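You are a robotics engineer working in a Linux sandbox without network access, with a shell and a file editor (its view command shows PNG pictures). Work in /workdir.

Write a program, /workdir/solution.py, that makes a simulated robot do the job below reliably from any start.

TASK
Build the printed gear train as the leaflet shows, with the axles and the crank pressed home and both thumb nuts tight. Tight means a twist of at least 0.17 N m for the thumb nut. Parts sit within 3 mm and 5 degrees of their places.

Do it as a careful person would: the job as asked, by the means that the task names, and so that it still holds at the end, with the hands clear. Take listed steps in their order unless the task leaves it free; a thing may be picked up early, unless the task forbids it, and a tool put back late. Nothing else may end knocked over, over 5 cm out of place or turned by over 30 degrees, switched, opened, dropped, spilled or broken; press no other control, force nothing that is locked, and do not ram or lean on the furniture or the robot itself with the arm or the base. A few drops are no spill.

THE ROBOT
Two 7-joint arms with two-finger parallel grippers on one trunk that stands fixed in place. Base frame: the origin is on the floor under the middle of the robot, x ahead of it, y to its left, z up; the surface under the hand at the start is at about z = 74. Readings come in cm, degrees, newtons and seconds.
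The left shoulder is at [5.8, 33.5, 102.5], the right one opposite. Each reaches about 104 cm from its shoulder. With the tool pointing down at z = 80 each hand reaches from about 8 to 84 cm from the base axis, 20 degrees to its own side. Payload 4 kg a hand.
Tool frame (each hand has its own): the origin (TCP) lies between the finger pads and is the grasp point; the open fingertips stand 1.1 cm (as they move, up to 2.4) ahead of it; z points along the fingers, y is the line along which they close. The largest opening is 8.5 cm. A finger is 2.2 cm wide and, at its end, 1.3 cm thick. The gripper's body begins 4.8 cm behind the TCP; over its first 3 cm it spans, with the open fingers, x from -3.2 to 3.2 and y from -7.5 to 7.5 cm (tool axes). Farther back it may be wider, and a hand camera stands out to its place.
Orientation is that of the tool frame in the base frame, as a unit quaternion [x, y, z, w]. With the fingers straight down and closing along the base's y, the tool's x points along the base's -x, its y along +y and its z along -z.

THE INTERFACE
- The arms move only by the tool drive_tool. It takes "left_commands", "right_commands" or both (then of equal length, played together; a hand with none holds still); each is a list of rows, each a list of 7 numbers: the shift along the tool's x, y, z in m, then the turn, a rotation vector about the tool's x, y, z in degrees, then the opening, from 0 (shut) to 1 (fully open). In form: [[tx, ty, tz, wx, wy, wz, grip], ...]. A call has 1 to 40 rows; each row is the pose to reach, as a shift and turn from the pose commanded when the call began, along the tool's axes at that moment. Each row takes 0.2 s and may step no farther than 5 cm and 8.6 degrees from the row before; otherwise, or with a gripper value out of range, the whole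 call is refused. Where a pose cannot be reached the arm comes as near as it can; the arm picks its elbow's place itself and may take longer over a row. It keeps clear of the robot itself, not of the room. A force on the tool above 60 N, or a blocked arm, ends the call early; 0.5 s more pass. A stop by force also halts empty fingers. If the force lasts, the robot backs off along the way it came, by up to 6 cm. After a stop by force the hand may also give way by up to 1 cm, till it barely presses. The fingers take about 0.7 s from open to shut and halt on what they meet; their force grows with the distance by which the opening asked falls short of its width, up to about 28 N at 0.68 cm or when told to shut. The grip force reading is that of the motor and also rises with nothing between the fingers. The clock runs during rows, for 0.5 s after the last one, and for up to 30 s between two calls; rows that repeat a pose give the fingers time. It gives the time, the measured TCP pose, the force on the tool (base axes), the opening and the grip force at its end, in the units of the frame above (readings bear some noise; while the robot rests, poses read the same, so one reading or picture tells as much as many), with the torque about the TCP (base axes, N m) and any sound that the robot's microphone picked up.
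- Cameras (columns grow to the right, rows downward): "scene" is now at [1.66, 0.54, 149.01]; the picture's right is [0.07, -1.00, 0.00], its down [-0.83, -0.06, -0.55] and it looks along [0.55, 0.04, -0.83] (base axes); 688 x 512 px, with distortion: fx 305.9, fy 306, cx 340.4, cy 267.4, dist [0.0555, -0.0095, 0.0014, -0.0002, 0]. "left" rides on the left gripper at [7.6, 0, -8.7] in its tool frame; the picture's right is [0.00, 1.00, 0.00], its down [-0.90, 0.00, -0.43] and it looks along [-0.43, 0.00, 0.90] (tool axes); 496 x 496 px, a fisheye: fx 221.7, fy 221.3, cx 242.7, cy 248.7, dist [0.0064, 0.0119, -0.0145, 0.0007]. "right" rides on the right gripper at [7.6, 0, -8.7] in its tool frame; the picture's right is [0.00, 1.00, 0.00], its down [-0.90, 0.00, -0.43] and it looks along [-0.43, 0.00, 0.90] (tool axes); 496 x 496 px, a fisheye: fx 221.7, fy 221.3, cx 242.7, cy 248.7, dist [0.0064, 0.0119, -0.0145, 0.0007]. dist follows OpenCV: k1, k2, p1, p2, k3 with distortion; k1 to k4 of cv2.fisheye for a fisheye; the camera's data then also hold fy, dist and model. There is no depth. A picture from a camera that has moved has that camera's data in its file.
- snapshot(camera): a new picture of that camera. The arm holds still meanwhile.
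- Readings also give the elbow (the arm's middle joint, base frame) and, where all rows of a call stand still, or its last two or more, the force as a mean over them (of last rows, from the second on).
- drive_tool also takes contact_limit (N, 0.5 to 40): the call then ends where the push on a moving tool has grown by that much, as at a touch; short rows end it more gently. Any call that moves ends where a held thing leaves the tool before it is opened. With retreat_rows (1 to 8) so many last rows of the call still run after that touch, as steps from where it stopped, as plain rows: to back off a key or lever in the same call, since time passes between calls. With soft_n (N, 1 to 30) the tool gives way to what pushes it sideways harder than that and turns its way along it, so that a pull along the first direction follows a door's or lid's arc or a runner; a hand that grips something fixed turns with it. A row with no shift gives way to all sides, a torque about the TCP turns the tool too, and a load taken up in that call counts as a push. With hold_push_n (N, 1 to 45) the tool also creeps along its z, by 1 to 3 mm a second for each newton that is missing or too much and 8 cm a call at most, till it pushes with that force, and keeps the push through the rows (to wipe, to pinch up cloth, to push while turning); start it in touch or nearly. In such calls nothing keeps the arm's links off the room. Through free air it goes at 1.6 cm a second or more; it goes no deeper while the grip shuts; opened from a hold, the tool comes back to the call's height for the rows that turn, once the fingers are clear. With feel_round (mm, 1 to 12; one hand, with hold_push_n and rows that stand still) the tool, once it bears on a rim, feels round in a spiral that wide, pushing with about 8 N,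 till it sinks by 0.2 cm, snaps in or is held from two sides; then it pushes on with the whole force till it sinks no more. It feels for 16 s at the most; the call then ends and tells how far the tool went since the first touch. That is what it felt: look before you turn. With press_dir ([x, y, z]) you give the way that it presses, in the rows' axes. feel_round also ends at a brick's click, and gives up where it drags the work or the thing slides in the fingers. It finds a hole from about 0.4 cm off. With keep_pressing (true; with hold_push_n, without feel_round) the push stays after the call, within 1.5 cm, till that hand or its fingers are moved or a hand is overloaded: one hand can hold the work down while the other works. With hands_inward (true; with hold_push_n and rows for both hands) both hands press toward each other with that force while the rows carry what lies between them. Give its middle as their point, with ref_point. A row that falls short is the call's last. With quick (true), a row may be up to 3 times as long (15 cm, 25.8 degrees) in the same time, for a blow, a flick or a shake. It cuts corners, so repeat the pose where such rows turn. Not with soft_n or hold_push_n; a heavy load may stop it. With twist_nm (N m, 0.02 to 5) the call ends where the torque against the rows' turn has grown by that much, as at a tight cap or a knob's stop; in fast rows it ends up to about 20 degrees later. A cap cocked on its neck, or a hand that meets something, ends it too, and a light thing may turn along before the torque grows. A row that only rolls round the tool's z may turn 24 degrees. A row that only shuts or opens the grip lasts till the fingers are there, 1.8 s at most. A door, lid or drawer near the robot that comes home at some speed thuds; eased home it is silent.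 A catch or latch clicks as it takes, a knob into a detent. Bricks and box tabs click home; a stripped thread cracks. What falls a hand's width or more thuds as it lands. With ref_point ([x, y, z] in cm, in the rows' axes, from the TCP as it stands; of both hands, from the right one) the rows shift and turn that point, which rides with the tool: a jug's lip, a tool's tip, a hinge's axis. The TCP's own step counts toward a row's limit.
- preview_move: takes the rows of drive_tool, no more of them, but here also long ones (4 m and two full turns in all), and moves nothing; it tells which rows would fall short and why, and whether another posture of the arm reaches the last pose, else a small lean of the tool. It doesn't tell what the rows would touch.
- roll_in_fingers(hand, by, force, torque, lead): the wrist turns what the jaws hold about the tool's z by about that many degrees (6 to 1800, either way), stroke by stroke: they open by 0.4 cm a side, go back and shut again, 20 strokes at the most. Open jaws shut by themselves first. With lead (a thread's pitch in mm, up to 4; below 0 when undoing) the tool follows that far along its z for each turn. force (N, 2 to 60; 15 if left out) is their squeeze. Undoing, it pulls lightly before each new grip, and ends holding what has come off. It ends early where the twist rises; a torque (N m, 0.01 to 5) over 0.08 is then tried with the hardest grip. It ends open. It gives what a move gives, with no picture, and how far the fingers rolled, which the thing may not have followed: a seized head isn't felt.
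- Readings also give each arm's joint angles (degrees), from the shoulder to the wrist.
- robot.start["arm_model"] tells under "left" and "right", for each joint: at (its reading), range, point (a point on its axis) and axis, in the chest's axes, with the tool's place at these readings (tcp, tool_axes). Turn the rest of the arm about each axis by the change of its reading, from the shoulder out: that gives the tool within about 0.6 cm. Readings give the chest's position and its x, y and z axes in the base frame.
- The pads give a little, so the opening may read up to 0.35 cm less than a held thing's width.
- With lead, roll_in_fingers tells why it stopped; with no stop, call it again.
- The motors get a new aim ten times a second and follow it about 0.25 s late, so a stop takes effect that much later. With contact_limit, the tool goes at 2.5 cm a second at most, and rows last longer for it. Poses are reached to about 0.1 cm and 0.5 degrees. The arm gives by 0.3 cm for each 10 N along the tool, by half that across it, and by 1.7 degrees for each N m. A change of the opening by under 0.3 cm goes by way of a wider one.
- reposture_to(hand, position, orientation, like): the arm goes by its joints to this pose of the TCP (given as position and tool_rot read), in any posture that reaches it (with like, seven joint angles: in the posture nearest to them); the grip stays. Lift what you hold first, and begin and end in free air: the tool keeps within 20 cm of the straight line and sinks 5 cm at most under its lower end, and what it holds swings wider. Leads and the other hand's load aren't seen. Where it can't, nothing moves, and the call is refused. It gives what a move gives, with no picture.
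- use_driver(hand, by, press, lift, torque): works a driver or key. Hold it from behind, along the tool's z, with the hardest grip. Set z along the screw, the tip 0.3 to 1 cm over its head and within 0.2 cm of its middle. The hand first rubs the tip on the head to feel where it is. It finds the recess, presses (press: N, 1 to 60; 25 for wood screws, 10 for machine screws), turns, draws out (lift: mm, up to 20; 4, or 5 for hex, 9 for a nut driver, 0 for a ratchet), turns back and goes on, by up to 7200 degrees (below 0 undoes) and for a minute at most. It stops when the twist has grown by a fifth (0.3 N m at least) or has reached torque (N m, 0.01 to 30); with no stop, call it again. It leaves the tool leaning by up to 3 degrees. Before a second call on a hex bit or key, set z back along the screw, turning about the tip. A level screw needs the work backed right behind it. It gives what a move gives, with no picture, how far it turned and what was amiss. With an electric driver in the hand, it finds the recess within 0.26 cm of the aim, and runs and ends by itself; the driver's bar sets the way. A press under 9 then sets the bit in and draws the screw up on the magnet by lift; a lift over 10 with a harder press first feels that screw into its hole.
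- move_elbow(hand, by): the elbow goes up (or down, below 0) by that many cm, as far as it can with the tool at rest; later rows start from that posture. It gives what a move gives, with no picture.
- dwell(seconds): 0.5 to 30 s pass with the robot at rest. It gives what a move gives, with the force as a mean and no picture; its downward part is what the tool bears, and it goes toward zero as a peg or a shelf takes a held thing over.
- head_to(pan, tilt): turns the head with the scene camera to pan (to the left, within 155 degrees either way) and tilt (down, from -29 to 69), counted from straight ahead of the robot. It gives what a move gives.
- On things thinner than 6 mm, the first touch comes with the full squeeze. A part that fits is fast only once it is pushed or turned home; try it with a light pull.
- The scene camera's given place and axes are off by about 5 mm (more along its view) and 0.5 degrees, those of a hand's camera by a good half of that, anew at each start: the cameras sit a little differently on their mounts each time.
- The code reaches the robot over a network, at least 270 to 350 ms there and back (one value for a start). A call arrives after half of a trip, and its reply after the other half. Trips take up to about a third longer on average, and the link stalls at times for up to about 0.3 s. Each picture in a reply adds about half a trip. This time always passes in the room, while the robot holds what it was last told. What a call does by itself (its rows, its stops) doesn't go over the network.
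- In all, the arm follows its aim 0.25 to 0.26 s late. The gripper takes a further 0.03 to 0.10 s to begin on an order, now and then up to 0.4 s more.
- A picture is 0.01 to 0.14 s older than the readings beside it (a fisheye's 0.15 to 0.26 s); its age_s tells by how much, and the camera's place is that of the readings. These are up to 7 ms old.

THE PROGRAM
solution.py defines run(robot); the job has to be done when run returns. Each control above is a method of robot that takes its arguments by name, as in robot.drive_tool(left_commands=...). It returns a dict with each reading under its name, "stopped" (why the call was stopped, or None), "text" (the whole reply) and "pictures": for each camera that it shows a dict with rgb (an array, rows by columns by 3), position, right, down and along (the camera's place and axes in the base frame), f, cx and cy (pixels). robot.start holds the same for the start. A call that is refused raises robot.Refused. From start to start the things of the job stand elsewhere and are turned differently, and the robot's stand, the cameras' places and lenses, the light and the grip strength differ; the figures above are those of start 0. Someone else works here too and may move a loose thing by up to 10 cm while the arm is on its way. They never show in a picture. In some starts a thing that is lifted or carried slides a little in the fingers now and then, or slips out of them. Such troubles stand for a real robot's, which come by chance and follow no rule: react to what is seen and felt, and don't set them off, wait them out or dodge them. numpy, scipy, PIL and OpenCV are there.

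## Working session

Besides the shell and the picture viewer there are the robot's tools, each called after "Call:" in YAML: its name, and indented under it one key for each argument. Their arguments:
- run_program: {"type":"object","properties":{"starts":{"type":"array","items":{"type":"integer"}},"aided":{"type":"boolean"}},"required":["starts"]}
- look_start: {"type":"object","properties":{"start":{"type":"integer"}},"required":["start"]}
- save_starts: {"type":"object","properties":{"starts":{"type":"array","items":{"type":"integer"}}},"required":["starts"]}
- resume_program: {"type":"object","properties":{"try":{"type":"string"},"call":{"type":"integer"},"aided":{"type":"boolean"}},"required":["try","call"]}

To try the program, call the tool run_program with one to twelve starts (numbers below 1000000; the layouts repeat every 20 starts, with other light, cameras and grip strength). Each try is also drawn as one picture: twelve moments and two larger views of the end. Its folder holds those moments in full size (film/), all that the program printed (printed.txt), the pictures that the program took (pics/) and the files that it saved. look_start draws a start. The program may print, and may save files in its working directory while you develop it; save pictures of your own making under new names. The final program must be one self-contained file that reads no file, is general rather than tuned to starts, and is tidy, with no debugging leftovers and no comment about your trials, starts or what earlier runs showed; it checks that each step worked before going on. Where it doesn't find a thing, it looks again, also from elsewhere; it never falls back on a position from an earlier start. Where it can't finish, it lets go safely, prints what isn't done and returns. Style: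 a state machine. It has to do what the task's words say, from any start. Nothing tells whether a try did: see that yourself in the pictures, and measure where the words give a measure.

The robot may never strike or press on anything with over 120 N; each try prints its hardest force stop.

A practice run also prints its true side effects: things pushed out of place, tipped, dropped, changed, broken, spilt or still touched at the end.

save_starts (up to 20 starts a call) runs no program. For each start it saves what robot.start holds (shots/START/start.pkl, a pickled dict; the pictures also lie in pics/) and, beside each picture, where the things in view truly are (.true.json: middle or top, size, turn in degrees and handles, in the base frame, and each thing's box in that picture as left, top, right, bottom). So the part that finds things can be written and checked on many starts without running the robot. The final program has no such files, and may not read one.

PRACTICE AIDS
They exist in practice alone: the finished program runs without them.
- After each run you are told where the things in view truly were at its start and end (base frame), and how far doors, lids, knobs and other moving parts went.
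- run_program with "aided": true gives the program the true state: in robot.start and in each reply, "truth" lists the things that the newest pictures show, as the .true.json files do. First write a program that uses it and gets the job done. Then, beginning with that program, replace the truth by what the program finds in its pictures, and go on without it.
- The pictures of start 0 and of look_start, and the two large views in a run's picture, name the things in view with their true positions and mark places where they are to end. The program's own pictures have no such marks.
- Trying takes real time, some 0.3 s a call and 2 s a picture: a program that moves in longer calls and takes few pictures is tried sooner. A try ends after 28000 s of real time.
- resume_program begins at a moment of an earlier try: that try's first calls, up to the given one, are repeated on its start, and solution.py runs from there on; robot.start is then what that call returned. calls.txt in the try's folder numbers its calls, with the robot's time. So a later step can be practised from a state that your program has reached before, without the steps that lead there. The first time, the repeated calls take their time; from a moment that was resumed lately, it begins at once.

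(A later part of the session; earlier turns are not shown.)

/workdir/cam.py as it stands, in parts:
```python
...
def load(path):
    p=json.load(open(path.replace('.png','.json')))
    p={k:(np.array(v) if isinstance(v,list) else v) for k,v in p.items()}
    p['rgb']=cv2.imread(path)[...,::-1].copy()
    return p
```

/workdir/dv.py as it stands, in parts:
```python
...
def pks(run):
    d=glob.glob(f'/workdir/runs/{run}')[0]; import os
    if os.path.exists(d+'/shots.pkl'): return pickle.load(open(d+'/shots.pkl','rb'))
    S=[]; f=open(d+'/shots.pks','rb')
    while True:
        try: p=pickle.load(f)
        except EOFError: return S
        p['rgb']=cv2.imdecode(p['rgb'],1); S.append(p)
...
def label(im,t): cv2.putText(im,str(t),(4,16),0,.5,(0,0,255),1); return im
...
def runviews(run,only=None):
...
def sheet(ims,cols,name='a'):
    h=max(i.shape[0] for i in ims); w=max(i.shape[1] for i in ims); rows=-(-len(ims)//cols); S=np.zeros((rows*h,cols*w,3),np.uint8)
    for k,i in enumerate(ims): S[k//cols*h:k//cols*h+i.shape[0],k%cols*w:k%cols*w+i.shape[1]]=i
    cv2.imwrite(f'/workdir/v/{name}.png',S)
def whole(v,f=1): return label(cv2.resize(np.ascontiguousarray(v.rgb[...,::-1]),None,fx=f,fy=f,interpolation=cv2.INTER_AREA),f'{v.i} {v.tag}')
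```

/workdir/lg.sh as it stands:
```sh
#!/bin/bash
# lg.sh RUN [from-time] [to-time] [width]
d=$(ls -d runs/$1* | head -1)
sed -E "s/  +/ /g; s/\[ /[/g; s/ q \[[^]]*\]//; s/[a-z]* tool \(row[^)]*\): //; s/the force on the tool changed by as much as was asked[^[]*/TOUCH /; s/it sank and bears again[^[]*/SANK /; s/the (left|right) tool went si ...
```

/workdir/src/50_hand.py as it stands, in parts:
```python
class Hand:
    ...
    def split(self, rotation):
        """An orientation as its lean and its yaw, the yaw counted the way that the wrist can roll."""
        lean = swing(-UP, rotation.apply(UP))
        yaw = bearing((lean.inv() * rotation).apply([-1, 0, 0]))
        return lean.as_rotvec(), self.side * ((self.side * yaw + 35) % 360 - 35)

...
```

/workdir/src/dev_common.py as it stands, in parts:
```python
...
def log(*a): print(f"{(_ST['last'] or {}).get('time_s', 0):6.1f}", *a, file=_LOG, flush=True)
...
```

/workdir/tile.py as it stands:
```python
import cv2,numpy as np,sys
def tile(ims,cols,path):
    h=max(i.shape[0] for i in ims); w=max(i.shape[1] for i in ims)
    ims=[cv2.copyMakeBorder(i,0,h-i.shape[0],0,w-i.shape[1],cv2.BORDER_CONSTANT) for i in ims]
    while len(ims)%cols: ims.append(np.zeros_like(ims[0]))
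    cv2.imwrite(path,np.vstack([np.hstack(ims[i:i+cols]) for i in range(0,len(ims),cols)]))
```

```bash
cd /workdir; for s in 41 44 46 48 50 51 52 53 54 57 58 59; do echo "### $s"; grep -E "TROUBLE|CHECK|GAP|TW" runs/016_start$s/log.txt | grep -v "GAP enter axle" | grep -v "CHECK axle"| sed -E 's/  +/ /g' | awk '{printf "%s | ", substr($0,1,90)}' | sed -E 's/([0-9]\.[0-9][0-9])[0-9]+/\1/g; s/GAP //g; s/CHECK/C/g'; echo; done
```

```text
### 41
 268.1 enter green spacer 4.27 |  273.5 lower green spacer 0.05 |  276.7 C green spacer 0.21 0.69 |  313.8 enter blue spacer 0.06 |  313.8 lower blue spacer 0.06 |  317.1 C blue spacer 0.43 0.69 |  327.8 !! TROUBLE Lost the purple spacer has moved |  448.5 !! TROUBLE Trouble the purple spacer does not go in |  448.5 enter purple spacer 4.85 |  473.9 !! TROUBLE Trouble the purple spacer does not go in |  473.9 enter purple spacer 4.83 |  506.4 enter purple spacer 4.35 |  511.6 lower purple spacer 0.04 |  514.9 C purple spacer None 0.50 |  601.6 enter pinion 0.07 |  601.6 lower pinion 0.07 |  604.7 C pinion -0.24 0.84 |  632.9 enter yellow gear 4.35 |  641.3 lower yellow gear 0.07 |  644.5 C yellow gear 0.04 0.73 |  672.2 enter green gear 3.41 |  680.3 lower green gear -0.02 |  683.3 C green gear -0.20 0.90 |  710.3 enter blue gear 2.57 |  739.6 lower blue gear 1.16 |  742.5 C blue gear 0.70 0.78 |  764.3 !! TROUBLE Slipped a part slipped out of the left hand |  850.2 !! TROUBLE Lost the fingers met something beside the output gear |  947.5 !! TROUBLE Lost the fingers met something beside the output gear | 1053.9 !! TROUBLE Lost the fingers met something beside the output gear | 1138.5 !! TROUBLE Lost the fingers met something beside the output gear | 
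### 44
 280.8 enter green spacer 0.07 |  280.8 lower green spacer 0.07 |  284.3 C green spacer 0.22 0.76 |  307.4 enter blue spacer 4.45 |  312.6 lower blue spacer 0.03 |  315.9 C blue spacer 0.62 0.67 |  343.4 enter purple spacer 0.05 |  343.4 lower purple spacer 0.05 |  346.9 C purple spacer 0.41 0.72 |  396.5 enter pinion 4.37 |  401.6 lower pinion 0.03 |  404.9 C pinion -0.06 0.86 |  429.1 enter yellow gear 4.33 |  437.7 lower yellow gear 0.03 |  441.0 C yellow gear -0.07 0.91 |  463.7 enter green gear 3.36 |  481.7 lower green gear 0.05 |  484.8 C green gear -0.19 0.90 |  498.3 !! TROUBLE Lost the blue gear has moved |  603.4 enter blue gear 2.65 |  607.5 lower blue gear 0.05 |  611.5 C blue gear -0.04 0.78 |  658.6 enter output gear 0.01 |  658.6 lower output gear 0.01 |  662.3 C output gear 0.27 0.78 |  745.3 enter pillar 1 0.08 |  745.3 lower pillar 1 0.08 |  748.6 C pillar 1 -0.03 0.74 |  775.7 enter pillar 2 5.61 |  801.8 lower pillar 2 0.07 |  805.7 C pillar 2 -0.22 0.80 |  889.4 !! TROUBLE Trouble the bridge does not go down over the axles |  889.4 lay_bridge bridge 0.12 |  916.9 lay_bridge bridge 0.09 |  919.9 C bridge 0.05 0.80 |  947.2 enter thumb nut 1 0.62 | 1129.1 TW shut [0.09 0.03 0.01] 85.05 | 1132.3 TW 0.2 stopped in row 4 (left hand): the torque grew by the amount asked; the comma | 1133.8 TW back [ 0.03 0.09 -0.13] 84.73 | 1138.0 TW 0.28 stopped in row 5 (left hand): the torque grew by the amount asked; the comm | 1139.5 TW back [-0.03 -0.03 -0.09] 83.84 | 1142.3 C thumb nut 1 0.11 0.81 | 1169.9 enter thumb nut 2 0.62 | 1352.2 TW shut [-0.01 0. -0.08] 66.33 | 1355.0 TW 0.2 stopped in row 3 (left hand): the torque grew by the amount asked; the comma | 1356.5 TW back [ 0.13 0.14 -0.05] 66.49 | 1359.4 !! TROUBLE Trouble the base is not where it was |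 1359.4 C thumb nut 2 0.11 0.81 | 1401.7 !! TROUBLE Trouble the base is not where it was | 1438.3 !! TROUBLE Trouble the base is not where it was | 1475.4 !! TROUBLE Trouble the base is not where it was | 1519.3 !! TROUBLE Trouble the base is not where it was | 
### 46
 291.2 enter green spacer 0.06 |  291.2 lower green spacer 0.06 |  294.6 C green spacer 0.17 0.65 |  300.8 !! TROUBLE Lost the blue spacer has moved |  434.8 enter blue spacer 0.07 |  434.8 lower blue spacer 0.07 |  438.6 C blue spacer 0.69 0.65 |  476.6 enter purple spacer 0.05 |  476.6 lower purple spacer 0.05 |  480.0 C purple spacer 0.38 0.65 |  532.0 enter pinion 3.68 |  546.9 lower pinion 0.13 |  550.1 C pinion 0.02 0.87 |  600.4 enter yellow gear 4.33 |  605.5 lower yellow gear 0.06 |  609.5 C yellow gear -0.09 0.67 |  637.3 enter green gear 3.39 |  652.9 lower green gear 0.06 |  656.0 C green gear -0.12 0.89 |  684.1 enter blue gear 2.55 |  688.4 lower blue gear 0.05 |  692.0 C blue gear -0.06 0.78 |  720.2 enter output gear 1.65 |  752.2 lower output gear 0.92 |  756.2 C output gear 1.00 0.80 |  784.5 !! TROUBLE Slipped a part slipped out of the right hand |  883.8 !! TROUBLE Trouble there is no free place for the pillar 1 |  897.6 !! TROUBLE OutOfReach the left hand cannot reach its goal |  898.9 !! TROUBLE Trouble there is no free place for the pillar 1 |  906.1 !! TROUBLE OutOfReach the left hand cannot reach its goal |  908.3 !! TROUBLE OutOfReach the left hand cannot reach its goal |  909.4 !! TROUBLE Trouble there is no free place for the pillar 1 |  916.0 !! TROUBLE OutOfReach the left hand cannot reach its goal |  918.2 !! TROUBLE OutOfReach the left hand cannot reach its goal |  919.3 !! TROUBLE Trouble there is no free place for the pillar 1 |  926.3 !! TROUBLE OutOfReach the left hand cannot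 reach its goal | 
### 48
 289.0 enter green spacer 4.36 |  294.4 lower green spacer 0.05 |  297.9 C green spacer 0.37 0.73 |  334.7 enter blue spacer 0.06 |  334.7 lower blue spacer 0.06 |  338.1 C blue spacer 0.25 0.79 |  384.4 enter purple spacer 0.05 |  384.4 lower purple spacer 0.05 |  388.2 C purple spacer 0.31 0.67 |  414.3 enter pinion 4.38 |  419.6 lower pinion 0.07 |  422.7 C pinion -0.08 0.87 |  422.7 !! TROUBLE Lost the yellow gear is nowhere to be seen |  479.3 !! TROUBLE Lost the yellow gear is nowhere to be seen |  584.2 !! TROUBLE Lost the yellow gear has moved |  686.4 enter yellow gear 4.38 |  698.3 lower yellow gear 0.03 |  701.7 C yellow gear 0.00 0.75 |  729.1 enter green gear 3.44 |  734.1 lower green gear 0.04 |  737.2 C green gear -0.06 0.89 |  765.1 enter blue gear 2.62 |  769.4 lower blue gear 0.04 |  772.5 C blue gear -0.06 0.78 |  819.6 enter output gear 0.04 |  819.6 lower output gear 0.04 |  823.3 C output gear -0.17 0.78 |  852.8 enter pillar 1 0.05 |  852.8 lower pillar 1 0.05 |  856.2 C pillar 1 -0.10 0.8 |  883.7 enter pillar 2 5.47 |  889.5 lower pillar 2 0.05 |  892.8 C pillar 2 -0.02 0.77 |  972.4 !! TROUBLE Trouble the bridge does not go down over the axles |  972.4 lay_bridge bridge 0.94 | 1000.1 lay_bridge bridge 0.03 | 1003.1 C bridge 0.03 0.77 | 1028.5 enter thumb nut 1 0.92 | 1223.8 TW shut [-0.02 -0.14 0.04] 101.28 | 1226.7 TW 0.2 stopped in row 3 (left hand): the torque grew by the amount asked; the comma | 1228.2 TW back [ 0.12 -0.02 -0.23] 101.2 | 1231.4 TW 0.28 stopped in row 4 (left hand): the torque grew by the amount asked; the comm | 1232.9 TW back [-0.15 0.03 -0.12] 101.2 | 1235.7 C thumb nut 1 0.14 0.83 | 1284.3 enter thumb nut 2 0.58 | 1458.4 TW shut [-0.12 0.16 0.16] -230.05 | 1461.2 TW 0.2 stopped in row 3 (right hand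): the torque grew by the amount asked; the comm | 1462.7 TW back [ 0. 0.19 -0.12] -229.8 | 1465.5 !! TROUBLE Trouble the base is not where it was | 1465.5 C thumb nut 2 0.14 0.83 | 1528.7 !! TROUBLE Lost what was taken for the thumb nut 2 is something else | 1590.5 !! TROUBLE Lost what was taken for the thumb nut 2 is something else | 
### 50
 280.8 enter green spacer 0.06 |  280.8 lower green spacer 0.06 |  284.3 C green spacer 0.24 0.78 |  319.8 enter blue spacer 0.06 |  319.8 lower blue spacer 0.06 |  323.1 C blue spacer 0.61 0.69 |  361.4 enter purple spacer 0.04 |  361.4 lower purple spacer 0.04 |  364.8 C purple spacer 0.61 0.61 |  427.5 enter pinion 0.07 |  427.5 lower pinion 0.07 |  430.6 C pinion 0.01 0.80 |  478.1 enter yellow gear 0.01 |  478.1 lower yellow gear 0.01 |  481.9 C yellow gear -0.10 0.71 |  549.8 enter green gear 0.07 |  549.8 lower green gear 0.07 |  553.5 C green gear -0.32 0.91 |  592.8 enter blue gear 0.96 |  598.9 lower blue gear 0.06 |  602.1 C blue gear -0.20 0.79 |  642.6 enter output gear 0.24 |  644.5 lower output gear 0.13 |  647.6 C output gear -0.22 0.78 |  678.3 enter pillar 1 0.05 |  678.3 lower pillar 1 0.05 |  681.6 C pillar 1 -0.05 0.79 |  718.3 enter pillar 2 0.05 |  718.3 lower pillar 2 0.05 |  721.6 C pillar 2 -0.25 0.75 |  808.2 !! TROUBLE Trouble the bridge does not go down over the axles |  808.2 lay_bridge bridge 0.63 |  846.3 lay_bridge bridge 0.07 |  849.3 C bridge 0.05 0.75 |  897.2 enter thumb nut 1 0.64 | 1087.3 TW shut [-0.02 -0.01 -0.01] 69.22 | 1090.3 TW 0.2 stopped in row 3 (left hand): the torque grew by the amount asked; the comma | 1091.8 TW back [ 0.12 -0.04 -0.21] 68.65 | 1100.5 TW 0.28 None [0.07 0.12 0.13] [0.13 0.18 0.05] 61.18 | 1102.0 TW back [ 0.14 0.09 -0.05] 61.08 | 1104.7 C thumb nut 1 0.09 0.83 | 1128.2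 enter thumb nut 2 0.84 | 1315.3 TW shut [ 0.14 -0.17 -0.04] 304.56 | 1318.5 TW 0.2 stopped in row 4 (left hand): the torque grew by the amount asked; the comma | 1319.9 TW back [ 0.13 -0.12 -0.17] 304.05 | 1322.6 !! TROUBLE Trouble the base is not where it was | 1322.6 C thumb nut 2 0.09 0.83 | 1327.8 !! TROUBLE Refused row 1 steps farther than a row can; nothing moved | 1330.6 !! TROUBLE Refused the rows must be a list of 1 to 40 entries | 1333.3 !! TROUBLE Refused the rows must be a list of 1 to 40 entries | 1336.1 !! TROUBLE Refused the rows must be a list of 1 to 40 entries | 1339.0 !! TROUBLE Refused the rows must be a list of 1 to 40 entries | 
### 51
 280.6 enter green spacer 0.04 |  280.6 lower green spacer 0.04 |  283.9 C green spacer 0.30 0.72 |  313.0 enter blue spacer 0.06 |  313.0 lower blue spacer 0.06 |  316.4 C blue spacer 0.63 0.65 |  345.8 enter purple spacer 0.06 |  345.8 lower purple spacer 0.06 |  349.2 C purple spacer 0.29 0.69 |  377.0 enter pinion 4.34 |  382.4 lower pinion 0.04 |  385.6 C pinion -0.14 0.87 |  413.1 enter yellow gear 4.34 |  418.2 lower yellow gear 0.08 |  421.5 C yellow gear -0.06 0.71 |  449.8 enter green gear 3.45 |  454.6 lower green gear 0.04 |  457.7 C green gear -0.23 0.89 |  481.9 !! TROUBLE Slipped a part slipped out of the right hand |  599.4 enter blue gear 2.5 |  603.6 lower blue gear 0.06 |  606.8 C blue gear -0.07 0.78 |  632.6 !! TROUBLE Slipped a part slipped out of the left hand |  776.1 enter output gear 1.64 |  779.7 lower output gear -0.23 |  782.8 C output gear -2.61 0.71 |  803.6 !! TROUBLE Trouble the base is not where it was |  806.7 !! TROUBLE Trouble the base is not where it was |  809.7 !! TROUBLE Trouble the base is not where it was |  837.9 !! TROUBLE Trouble the base is not where it was |  841.0 !! TROUBLE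 Trouble the base is not where it was |  844.0 !! TROUBLE Trouble the base is not where it was |  872.8 !! TROUBLE Trouble the base is not where it was |  875.8 !! TROUBLE Trouble the base is not where it was |  878.8 !! TROUBLE Trouble the base is not where it was |  907.1 !! TROUBLE Trouble the base is not where it was |  910.0 !! TROUBLE Trouble the base is not where it was | 
### 52
 286.0 enter green spacer 0.06 |  286.0 lower green spacer 0.06 |  289.3 C green spacer 0.58 0.66 |  334.2 !! TROUBLE Trouble the blue spacer does not go in |  334.2 enter blue spacer 4.84 |  353.0 enter blue spacer 0.08 |  353.0 lower blue spacer 0.08 |  356.2 C blue spacer 0.52 0.68 |  406.2 enter purple spacer 0.05 |  406.2 lower purple spacer 0.05 |  409.9 C purple spacer 0.28 0.73 |  464.5 enter pinion 0.12 |  464.5 lower pinion 0.12 |  467.7 C pinion 0.14 0.79 |  496.7 enter yellow gear 4.33 |  501.8 lower yellow gear -0.02 |  505.1 C yellow gear 0.05 0.74 |  538.1 enter green gear 2.88 |  566.9 lower green gear 0.04 |  570.0 C green gear -0.06 0.89 |  614.4 !! TROUBLE Trouble the blue gear does not go in |  614.4 enter blue gear 3.04 |  622.3 enter blue gear 2.53 |  629.7 lower blue gear 0.06 |  632.8 C blue gear -0.11 0.79 |  680.3 enter output gear 0.1 |  680.3 lower output gear 0.1 |  683.8 C output gear -0.14 0.78 |  709.8 enter pillar 1 5.44 |  715.5 lower pillar 1 0.05 |  718.8 C pillar 1 -0.06 0.80 |  751.0 enter pillar 2 0.05 |  751.0 lower pillar 2 0.05 |  754.0 C pillar 2 0.10 0.80 |  831.0 !! TROUBLE Trouble the bridge does not go down over the axles |  831.0 lay_bridge bridge 1.06 |  858.5 lay_bridge bridge 0.12 |  861.4 C bridge 0.08 0.80 |  888.1 enter thumb nut 1 0.85 | 1083.2 TW shut [0.02 0.1 0.02] 76.51 | 1086.2 TW 0.2 stopped in row 4 (left hand): the torque grew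 by the amount asked; the comma | 1087.7 TW back [ 0.07 0.1 -0.09] 76.68 | 1090.8 TW 0.28 stopped in row 4 (left hand): the torque grew by the amount asked; the comm | 1092.3 TW back [ 0.05 -0.08 -0.08] 76.51 | 1095.1 C thumb nut 1 0.13 0.82 | 1119.8 enter thumb nut 2 0.91 | 1318.8 TW shut [ 0.1 -0.02 -0.02] -227.02 | 1321.6 TW 0.2 stopped in row 3 (right hand): the torque grew by the amount asked; the comm | 1323.0 TW back [-0.04 0.04 -0.12] -226.77 | 1325.7 !! TROUBLE Trouble the base is not where it was | 1325.7 C thumb nut 2 0.13 0.82 | 1372.5 !! TROUBLE Lost the thumb nut 2 is not where it was | 1419.2 !! TROUBLE Lost the thumb nut 2 is not where it was | 1454.3 !! TROUBLE Trouble the base is not where it was | 1486.9 !! TROUBLE Trouble the base is not where it was | 1532.2 !! TROUBLE Lost the thumb nut 2 is not where it was | 
### 53
 260.0 !! TROUBLE Lost the green spacer has moved |  318.1 !! TROUBLE Lost the green spacer is nowhere to be seen |  399.6 !! TROUBLE Lost the green spacer is nowhere to be seen |  479.8 !! TROUBLE Lost the green spacer is nowhere to be seen |  562.8 !! TROUBLE Lost the green spacer is nowhere to be seen |  641.5 !! TROUBLE Lost the green spacer is nowhere to be seen | 
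### 54
 130.9 !! TROUBLE Trouble the axle 1 does not go in |  152.1 !! TROUBLE Trouble the axle 1 does not go in |  178.6 !! TROUBLE Trouble the axle 1 does not go in |  361.8 enter green spacer 4.4 |  366.9 lower green spacer 0.05 |  370.4 C green spacer 0.40 0.62 |  401.7 enter blue spacer 0.07 |  401.7 lower blue spacer 0.07 |  405.0 C blue spacer 0.27 0.70 |  436.4 enter purple spacer 0.07 |  436.4 lower purple spacer 0.07 |  439.6 C purple spacer 0.63 0.68 |  466.9 enter pinion 4.39 |  472.1 lower pinion 0.02 |  475.1 C pinion -0.26 0.88 |  512.0 enter yellow gear 0.04 |  512.0 lower yellow gear 0.04 |  515.5 C yellow gear 0.06 0.77 |  550.7 enter green gear 0.06 |  550.7 lower green gear 0.06 |  553.8 C green gear -0.26 0.90 |  579.7 enter blue gear 2.64 |  587.3 lower blue gear -0.14 |  590.3 C blue gear -0.35 0.79 |  616.9 enter output gear 1.55 |  620.7 lower output gear 0.04 |  623.8 C output gear 0.03 0.78 |  658.3 enter pillar 1 0.03 |  658.3 lower pillar 1 0.03 |  661.5 C pillar 1 -0.26 0.81 |  686.1 enter pillar 2 5.43 |  691.7 lower pillar 2 0.06 |  695.0 C pillar 2 -0.16 0.84 |  750.6 lay_bridge bridge 0.07 |  753.5 C bridge 0.01 0.84 |  779.1 enter thumb nut 1 0.8 |  964.8 TW shut [ 0.05 0.03 -0.02] -26.23 |  967.7 TW 0.2 stopped in row 4 (left hand): the torque grew by the amount asked; the comma |  969.1 TW back [ 0.04 0.05 -0.18] -26.24 |  975.5 TW 0.28 stopped in row 12 (left hand): the torque grew by the amount asked; the com |  976.9 TW back [-0.05 -0.02 -0.13] -29.55 |  979.6 !! TROUBLE Trouble the base is not where it was |  979.6 C thumb nut 1 0.01 0.84 | 1023.0 !! TROUBLE Lost the thumb nut 1 is not where it was | 1081.3 !! TROUBLE Lost what was taken for the thumb nut 1 is something else | 1125.9 !! TROUBLE Lost the thumb nut 1 is not where it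 was | 1159.9 !! TROUBLE Trouble the base is not where it was | 1217.0 !! TROUBLE Lost what was taken for the thumb nut 1 is something else | 
### 57
 281.1 enter green spacer 4.18 |  286.0 lower green spacer 0.07 |  289.4 C green spacer 0.20 0.79 |  337.0 enter blue spacer 0.03 |  337.0 lower blue spacer 0.03 |  340.9 C blue spacer 0.51 0.60 |  373.1 enter purple spacer 4.19 |  388.3 lower purple spacer 0.05 |  391.8 C purple spacer 0.38 0.76 |  423.8 enter pinion 0.06 |  423.8 lower pinion 0.06 |  427.0 C pinion -0.00 0.83 |  485.5 enter yellow gear 4.42 |  490.7 lower yellow gear 0.08 |  494.2 C yellow gear 0.07 0.76 |  530.8 enter green gear 0.05 |  530.8 lower green gear 0.05 |  534.0 C green gear -0.16 0.87 |  568.1 enter blue gear 2.6 |  576.3 lower blue gear 0.05 |  579.6 C blue gear 0.00 0.79 |  620.7 enter output gear 0.16 |  622.7 lower output gear 0.11 |  626.0 C output gear 0.28 0.77 |  698.9 enter pillar 1 5.41 |  714.4 lower pillar 1 0.02 |  717.8 C pillar 1 0.15 0.82 |  760.1 enter pillar 2 5.62 |  776.1 lower pillar 2 0.06 |  779.5 C pillar 2 -0.01 0.78 |  861.2 lay_bridge bridge 0.16 |  864.2 C bridge 0.11 0.78 |  894.2 enter thumb nut 1 1.01 | 1036.7 !! TROUBLE Lost the thumb nut 1 does not run down: the grip shut on nothing | 1099.6 !! TROUBLE Lost the thumb nut 1 is not where it was | 1143.9 !! TROUBLE Trouble the base is not where it was | 1160.2 !! TROUBLE Trouble the base is not in view | 1246.4 !! TROUBLE Trouble the base is not where it was | 1249.7 !! TROUBLE Trouble the base is not where it was | 1279.4 !! TROUBLE Trouble the base is not where it was | 1282.6 !! TROUBLE Trouble the base is not where it was | 1285.8 !! TROUBLE Trouble the base is not where it was | 1316.6 !! TROUBLE Trouble the base is not where it was | 1319.7 !! TROUBLE Trouble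 the base is not where it was | 
### 58
 206.7 !! TROUBLE Trouble the axle 3 does not go in |  234.2 !! TROUBLE Trouble the axle 3 does not go in |  287.2 !! TROUBLE Lost axle 4 is not where it was |  379.9 !! TROUBLE Lost the fingers met something beside the axle 4 |  481.4 !! TROUBLE Lost the fingers met something beside the axle 4 |  591.0 !! TROUBLE Lost the fingers did not close on the axle 4 |  690.1 !! TROUBLE Lost the fingers did not close on the axle 4 |  803.1 !! TROUBLE Lost the fingers did not close on the axle 4 | 
### 59
 251.8 !! TROUBLE Lost the green spacer has moved |  355.4 enter green spacer 4.37 |  360.7 lower green spacer 0.05 |  363.9 C green spacer 0.31 0.71 |  390.7 enter blue spacer 4.35 |  395.8 lower blue spacer 0.05 |  399.1 C blue spacer 0.40 0.74 |  445.9 enter purple spacer 0.05 |  445.9 lower purple spacer 0.05 |  449.6 C purple spacer 0.59 0.63 |  498.2 enter pinion 0.07 |  498.2 lower pinion 0.07 |  501.8 C pinion -0.12 0.88 |  529.9 enter yellow gear 4.37 |  538.2 lower yellow gear 0.06 |  541.4 C yellow gear -0.01 0.73 |  567.5 enter green gear 3.47 |  572.4 lower green gear 0.07 |  575.4 C green gear -0.16 0.89 |  601.0 enter blue gear 2.57 |  608.2 lower blue gear 0.05 |  611.3 C blue gear -0.09 0.78 |  638.6 enter output gear 1.63 |  645.2 lower output gear 0.05 |  648.2 C output gear -0.00 0.79 |  721.8 enter pillar 1 5.57 |  727.7 lower pillar 1 0.08 |  731.0 C pillar 1 -0.35 0.83 |  780.1 enter pillar 2 5.54 |  786.3 lower pillar 2 -0.11 |  789.6 C pillar 2 -0.11 0.81 |  829.3 lay_bridge bridge 0.11 |  832.2 C bridge 0.09 0.81 |  857.2 enter thumb nut 1 0.77 | 1052.0 TW shut [-0.06 0.02 0.18] 114.49 | 1054.8 TW 0.2 stopped in row 3 (left hand): the torque grew by the amount asked; the comma | 1056.2 TW back [-0.07 0.05 -0.15] 114.65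 | 1059.1 TW 0.28 stopped in row 4 (left hand): the torque grew by the amount asked; the comm | 1060.5 TW back [-0.05 0.01 -0.22] 114.34 | 1063.2 C thumb nut 1 0.10 0.89 | 1087.4 enter thumb nut 2 0.93 | 1286.0 TW shut [ 0.03 0.08 -0.18] -193.43 | 1289.0 TW 0.2 stopped in row 4 (right hand): the torque grew by the amount asked; the comm | 1290.4 TW back [-0.05 -0.05 -0.21] -193.55 | 1293.1 !! TROUBLE Trouble the base is not where it was | 1293.1 C thumb nut 2 0.10 0.89 | 1354.5 !! TROUBLE Lost what was taken for the thumb nut 2 is something else | 1395.5 !! TROUBLE Trouble the base is not where it was | 1457.3 !! TROUBLE Lost the fingers did not close on the thumb nut 2 | 1526.3 !! TROUBLE Lost what was taken for the thumb nut 2 is something else | 
```

View /workdir/runs/016_start44/film.png

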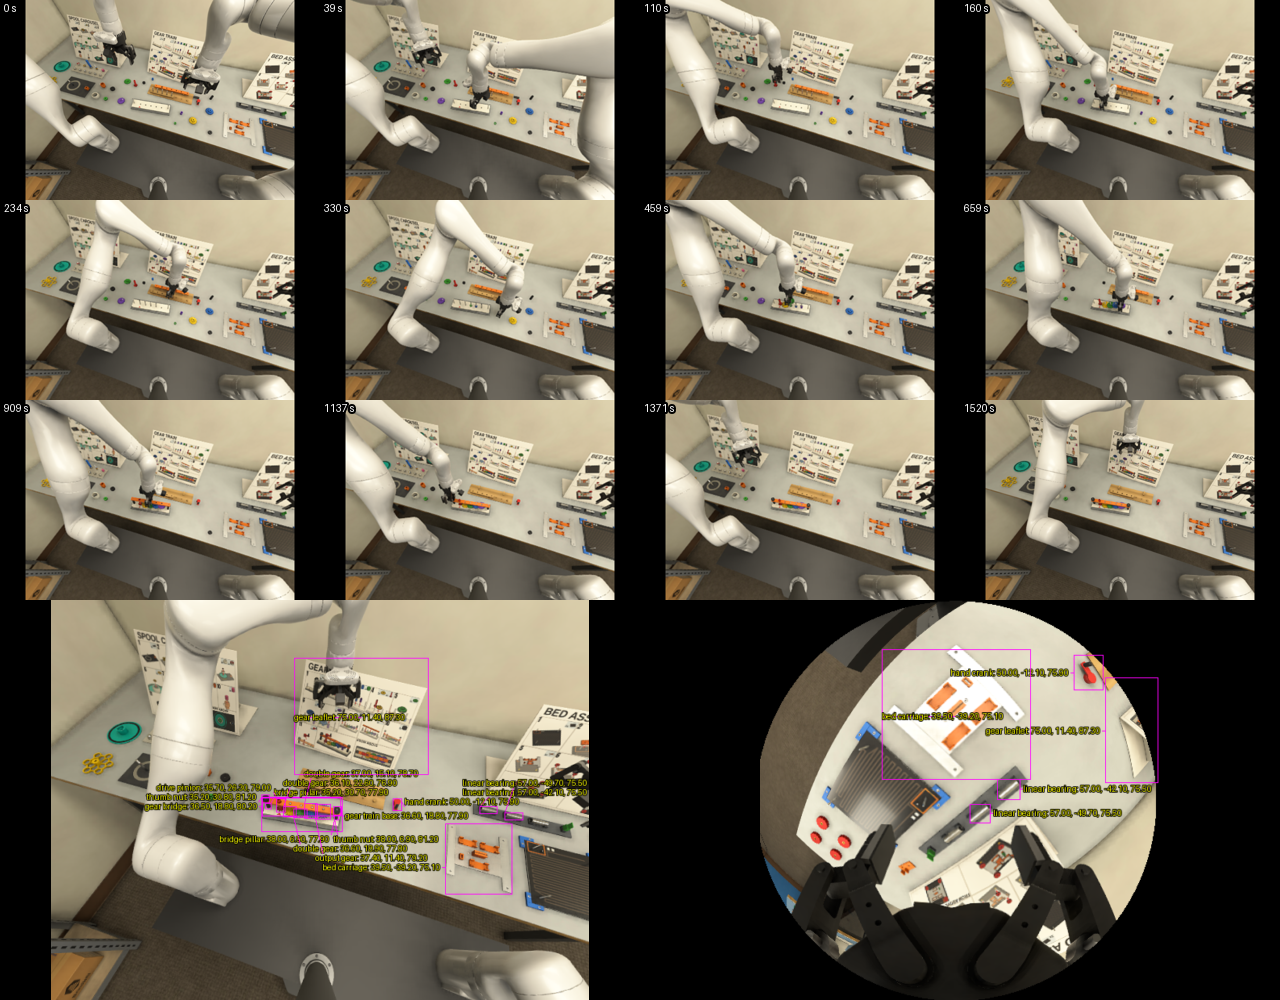

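```bash
cd /workdir; for s in 44 48 50 52 54 59; do grep -B1 -m1 "base is not where" runs/016_start$s/log.txt | head -1; done; ./lg.sh 016_start44 1340 1402 200 | head -30; cat > t11.py <<'E'
from dv import *
import re
ims=[]
for s in (44,48,50,52,54,59):
    L=open(f'runs/016_start{s}/log.txt').read().split('\n')
    k=[i for i,l in enumerate(L) if 'base is not where' in l][0]
    n=int(L[k-1].split()[2])
    v=runviews(f'016_start{s}',[n])[n]
    ims.append(whole(v,0.85))
sheet(ims,3)
E
python3 t11.py
```

```text
1359.4 snap 102 left check thumb nut 2
1465.5 snap 118 right check thumb nut 2
1322.6 snap 87 left check thumb nut 2
1325.7 snap 85 right check thumb nut 2
 979.6 snap 79 left check thumb nut 1
1293.1 snap 102 right check thumb nut 2
1348.9 l roll_in_fingers {'by': 1800, 'torque': 0.25, 'lead': 1.0} [37.95 6.95 83.45] F [-0.1 0.3 -0.8] M [-0.03 -0.01 -0.01] w 3.62 the twist at the wrist rose to the torque asked for ['fingers rolle
1348.9 == tighten thumb nut 2
1350.7 l 2 [37.95 6.95 83.45] F [0.5 -1.8 0.4] M [0.07 0.09 -0.04] w 2.39 
1352.2 l 3 [37.95 6.95 83.45] F [-1.6 1.3 1.3] M [-0.01 0. -0.08] w 2.39 
1352.2 TW shut [-0.01 0. -0.08] 66.33119862223343
1353.5 l 20 {'twist_nm': 0.2} [37.95 6.95 83.45] F [0. -1.4 -0.3] M [-0.07 -0.02 -0.16] w 2.39 stopped in row 3 (left hand): the torque grew by the amount asked; the commanded pose is now the measured
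1355.0 l 3 [37.95 6.95 83.45] F [0.6 0. 1. ] M [0.13 0.15 -0.07] w 2.39 
1355.0 TW 0.2 stopped in row 3 (left hand): the torque grew by the amount asked; the commanded pose is now the measured one [-0.07 -0.02 -0.16] [0.13 0.15 -0.07] 66.17
1356.5 l 3 [37.96 6.95 83.45] F [0. 0.1 0.8] M [0.13 0.14 -0.05] w 2.39 
1356.5 TW back [0.13 0.14 -0.05] 66.49
1356.5 == check thumb nut 2
1358.0 l 2 [37.96 6.95 83.44] F [0.1 -0.6 -0.1] M [0. -0.02 -0.01] w 3.41 
1359.4 l 2 [37.91 7.01 86.04] F [0. 0.6 1.1] M [-0.02 -0.03 0.01] w 3.41 
1359.4 snap 102 left check thumb nut 2
1359.4 !! TROUBLE Trouble the base is not where it was
1359.4 CHECK thumb nut 2 0.11619443716301703 0.8158415841584158
1359.4 == recover thumb nut 2
1361.6 l 2 [37.87 6.98 85.95] F [-0.4 0.2 0.3] M [0.01 0.02 0.01] w 4.44 
1361.6 == survey thumb nut 2
1364.7 l 11 [45.09 39.92 96.06] F [0.5 0.3 -0.7] M [-0.03 -0.01 -0.02] w 8.51 
1364.7 snap 103 left survey thumb nut 2
1367.7 l 7 [45.12 16.77 95.88] F [-0.2 0.4 -0.7] M [-0.03 0.01 0.03] w 8.51 
1367.7 snap 104 left survey thumb nut 2
1371.0 l 9 [46.03 46.09 98.14] F [0.9 0. 0.1] M [0.03 0.01 -0.01] w 8.51 
1373.0 r 5 [45.04 -39.88 96.17] F [1. -1.1 0.1] M [0.02 -0.01 -0.02] w 8.51 
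1373.0 snap 105 right survey thumb nut 2
1376.1 r 7 [44.83 -16.89 96.07] F [0.1 0. -0.8] M [-0.02 -0.06 0.02] w 8.51 
1376.1 snap 106 right survey thumb nut 2
1380.1 r 9 [68.06 -39.92 95.8 ] F [0.1 0.5 -0.6] M [0.04 -0.04 0.02] w 8.51 
1380.1 snap 107 right survey thumb nut 2
```

View /workdir/v/a.png

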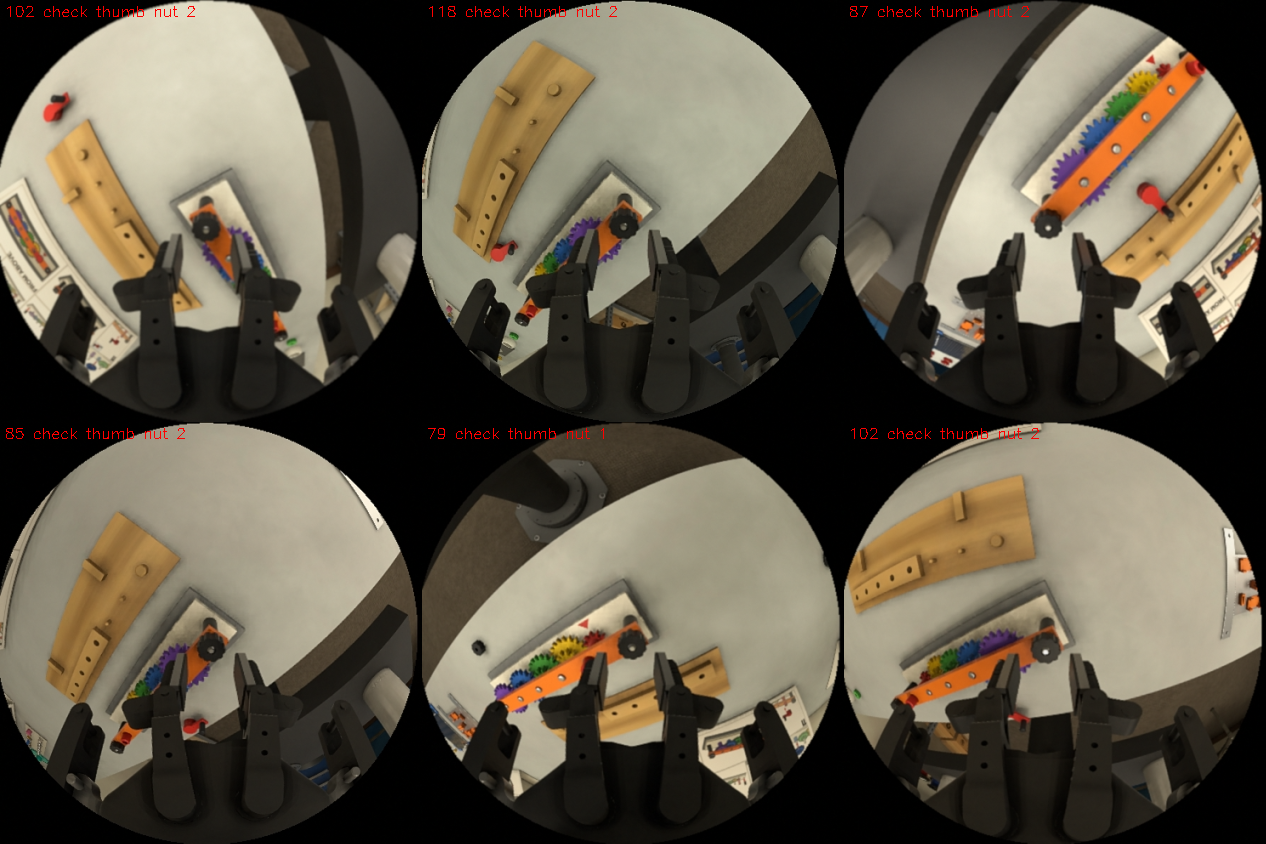

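View /workdir/runs/016_start57/film.png

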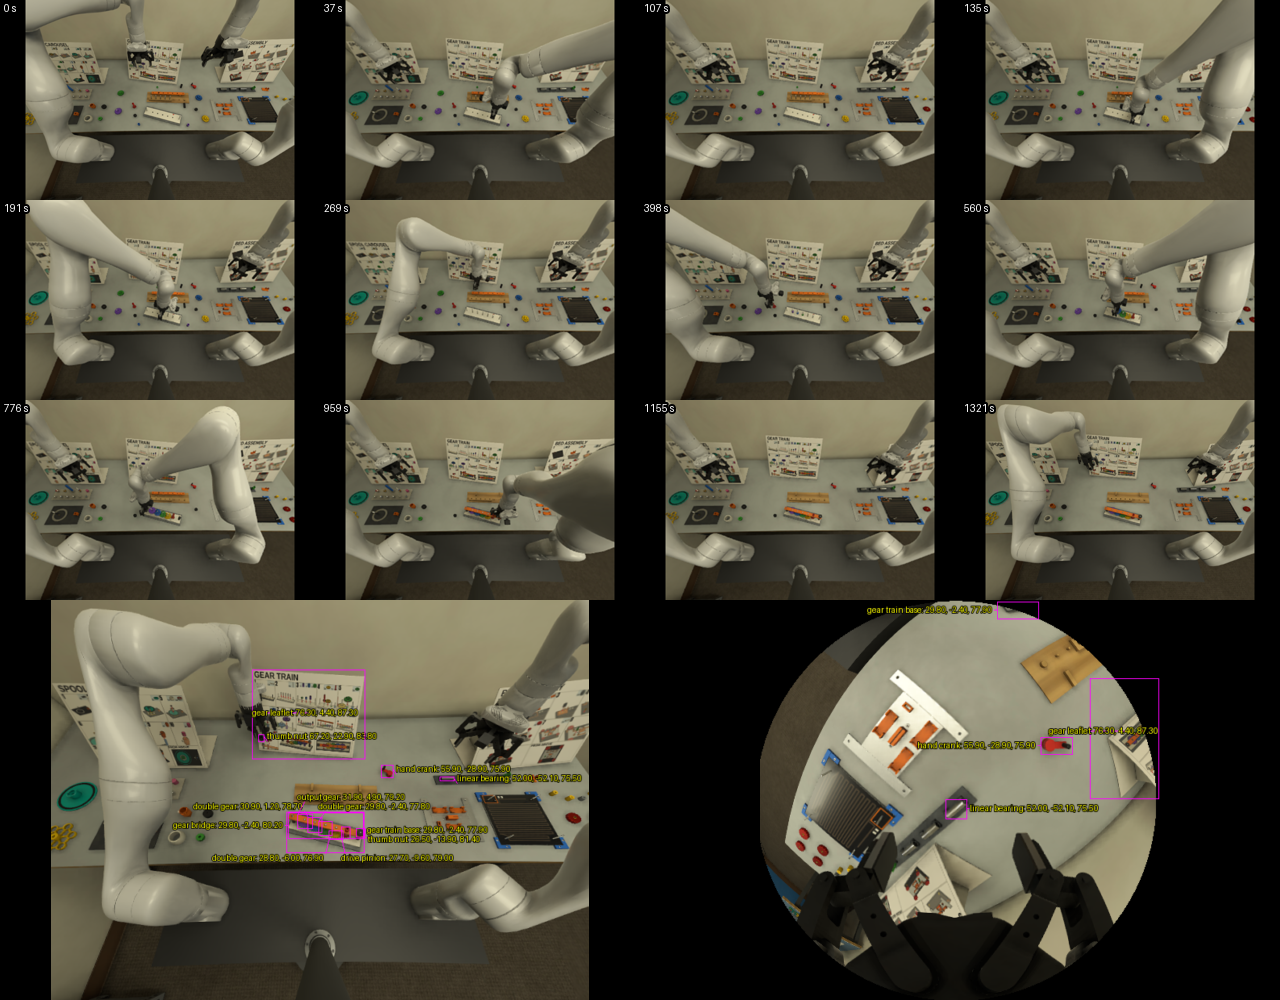

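```bash
cd /workdir; cat > t12.py <<'E'
from dv import *
for s in (41,57,52,54,44,46):
    S=pks(f'016_start{s}')
    last={}
    print('###',s)
    for i,p in enumerate(S):
        for t in p['truth'] or []:
            if 'leaflet' in t['name']:
                c=np.array(t['centre'])
                if t['name'] not in last or np.linalg.norm(c-last[t['name']][0])>0.3:
                    print(i,round(p['t']),p['tag'],t['name'],c,t['size'],t.get('yaw'),t.get('tilt'),'prev seen',last.get(t['name'],(0,0))[1])
                last[t['name']]=(c,(i,round(p['t'])))
E
python3 t12.py
```

```text
### 41
### 57
### 52
### 54
### 44
### 46
```

```bash
cd /workdir; cat > t12.py <<'E'
from dv import *
S=pks('016_start57')
print(set(t['name'] for p in S for t in p['truth'] or []))
print(S[5]['truth'][:2])
import json
for s in (0,1,2,3,4,5,6,7,8,9,10,11,12,13,14,15,16,17,18,19):
    f=glob.glob(f'shots/{s}/pics/*scene.true.json')
    if not f: continue
    T=json.load(open(f[0])); T=T if isinstance(T,list) else T.get('things')
    print(s,[(t['name'],t['centre'],t['size'],t.get('yaw')) for t in T if 'leaflet' in t['name'] or 'base' in t['name']])
E
python3 t12.py; cat runs/016_start57/printed.txt | tail -5
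```

```text
{'double gear', 'output gear', 'drive pinion', 'bridge pillar', 'gear bridge', 'steel axle', 'gear spacer', 'gear train base'}
[{'name': 'gear train base', 'centre': [29.8, -2.4, 77.9], 'size': [27.4, 8.4, 7.9], 'yaw': 74.0, 'tilt': 0, 'foot_top_z': [74.0, 81.9]}, {'name': 'bridge pillar', 'centre': [37.9, -19.5, 74.8], 'size': [1.6, 1.6, 3.8], 'yaw': -92.0, 'tilt': 90, 'foot_top_z': [73.9, 75.7]}]
0 [('gear train base', [42.8, 4.7, 77.9], [27.4, 8.4, 7.9], -90.0)]
1 [('gear train base', [35.3, 7.7, 77.9], [27.4, 8.4, 7.9], -79.0)]
2 [('gear train base', [41.1, -8.4, 77.9], [27.4, 8.4, 7.9], -90.0)]
3 [('gear train base', [35.7, 9.1, 77.9], [27.4, 8.4, 7.9], -89.0)]
4 [('gear train base', [36.6, 18.9, 77.9], [27.4, 8.4, 7.9], -83.0)]
5 [('gear train base', [43.1, 5.9, 77.9], [27.4, 8.4, 7.9], -98.0)]
6 [('gear train base', [53.5, -11.9, 77.9], [27.4, 8.4, 7.9], -96.0)]
7 [('gear train base', [47.6, 1.3, 77.9], [27.4, 8.4, 7.9], -83.0)]
8 [('gear train base', [46.1, -3.7, 77.9], [27.4, 8.4, 7.9], -91.0)]
9 [('gear train base', [36.9, -1.4, 77.9], [27.4, 8.4, 7.9], -91.0)]
10 [('gear train base', [30.1, 4.3, 77.9], [27.4, 8.4, 7.9], -95.0)]
11 [('gear train base', [36.0, -7.0, 77.9], [27.4, 8.4, 7.9], -90.0)]
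12 [('gear train base', [42.2, -6.1, 77.9], [27.4, 8.4, 7.9], -85.0)]
13 [('gear train base', [43.5, 2.9, 77.9], [27.4, 8.4, 7.9], -97.0)]
14 [('gear train base', [46.6, -0.7, 77.9], [27.4, 8.4, 7.9], -89.0)]
15 [('gear train base', [44.2, 4.4, 77.9], [27.4, 8.4, 7.9], -90.0)]
16 [('gear train base', [35.9, -7.6, 77.9], [27.4, 8.4, 7.9], -91.0)]
17 [('gear train base', [29.8, -2.4, 77.9], [27.4, 8.4, 7.9], 74.0)]
18 [('gear train base', [46.6, 0.2, 77.9], [27.4, 8.4, 7.9], -99.0)]
19 [('gear train base', [52.7, -1.4, 77.9], [27.4, 8.4, 7.9], -78.0)]
1283s offer Setback: the base is not where it was.
1286s offer Setback: the base is not where it was.
1317s offer Setback: the base is not where it was.
1320s offer Setback: the base is not where it was.
Not done: thumb nut 1, thumb nut 2, crank
```

```bash
cd /workdir; ls runs/016_start57/film; cat > t12.py <<'E'
import cv2,glob,numpy as np
from dv import sheet,label
ims=[]
for s in (41,52,54,57):
    F=sorted(f for f in glob.glob(f'runs/016_start{s}/film/*.png'))
    print(s,[f.split('/')[-1] for f in F])
    for f in F[:12]:
        im=cv2.imread(f); 
        c=im[20:330,380:688] if s in(41,57) else im[20:330,0:308]
        ims.append(label(cv2.resize(c,None,fx=.68,fy=.68,interpolation=cv2.INTER_AREA),f'{s} '+f.split('/')[-1][:-4]))
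sheet(ims,8)
E
python3 t12.py
```

```text
00_0s.png
01_37s.png
02_107s.png
03_135s.png
04_191s.png
05_269s.png
06_398s.png
07_560s.png
08_776s.png
09_959s.png
10_1155s.png
11_1321s.png
41 ['00_0s.png', '01_25s.png', '02_68s.png', '03_126s.png', '04_185s.png', '05_233s.png', '06_336s.png', '07_449s.png', '08_637s.png', '09_796s.png', '10_1051s.png', '11_1139s.png']
52 ['00_0s.png', '01_35s.png', '02_103s.png', '03_134s.png', '04_195s.png', '05_286s.png', '06_429s.png', '07_597s.png', '08_850s.png', '09_1080s.png', '10_1323s.png', '11_1533s.png']
54 ['00_0s.png', '01_41s.png', '02_65s.png', '03_139s.png', '04_213s.png', '05_269s.png', '06_375s.png', '07_472s.png', '08_658s.png', '09_962s.png', '10_1068s.png', '11_1218s.png']
57 ['00_0s.png', '01_37s.png', '02_107s.png', '03_135s.png', '04_191s.png', '05_269s.png', '06_398s.png', '07_560s.png', '08_776s.png', '09_959s.png', '10_1155s.png', '11_1321s.png']
```

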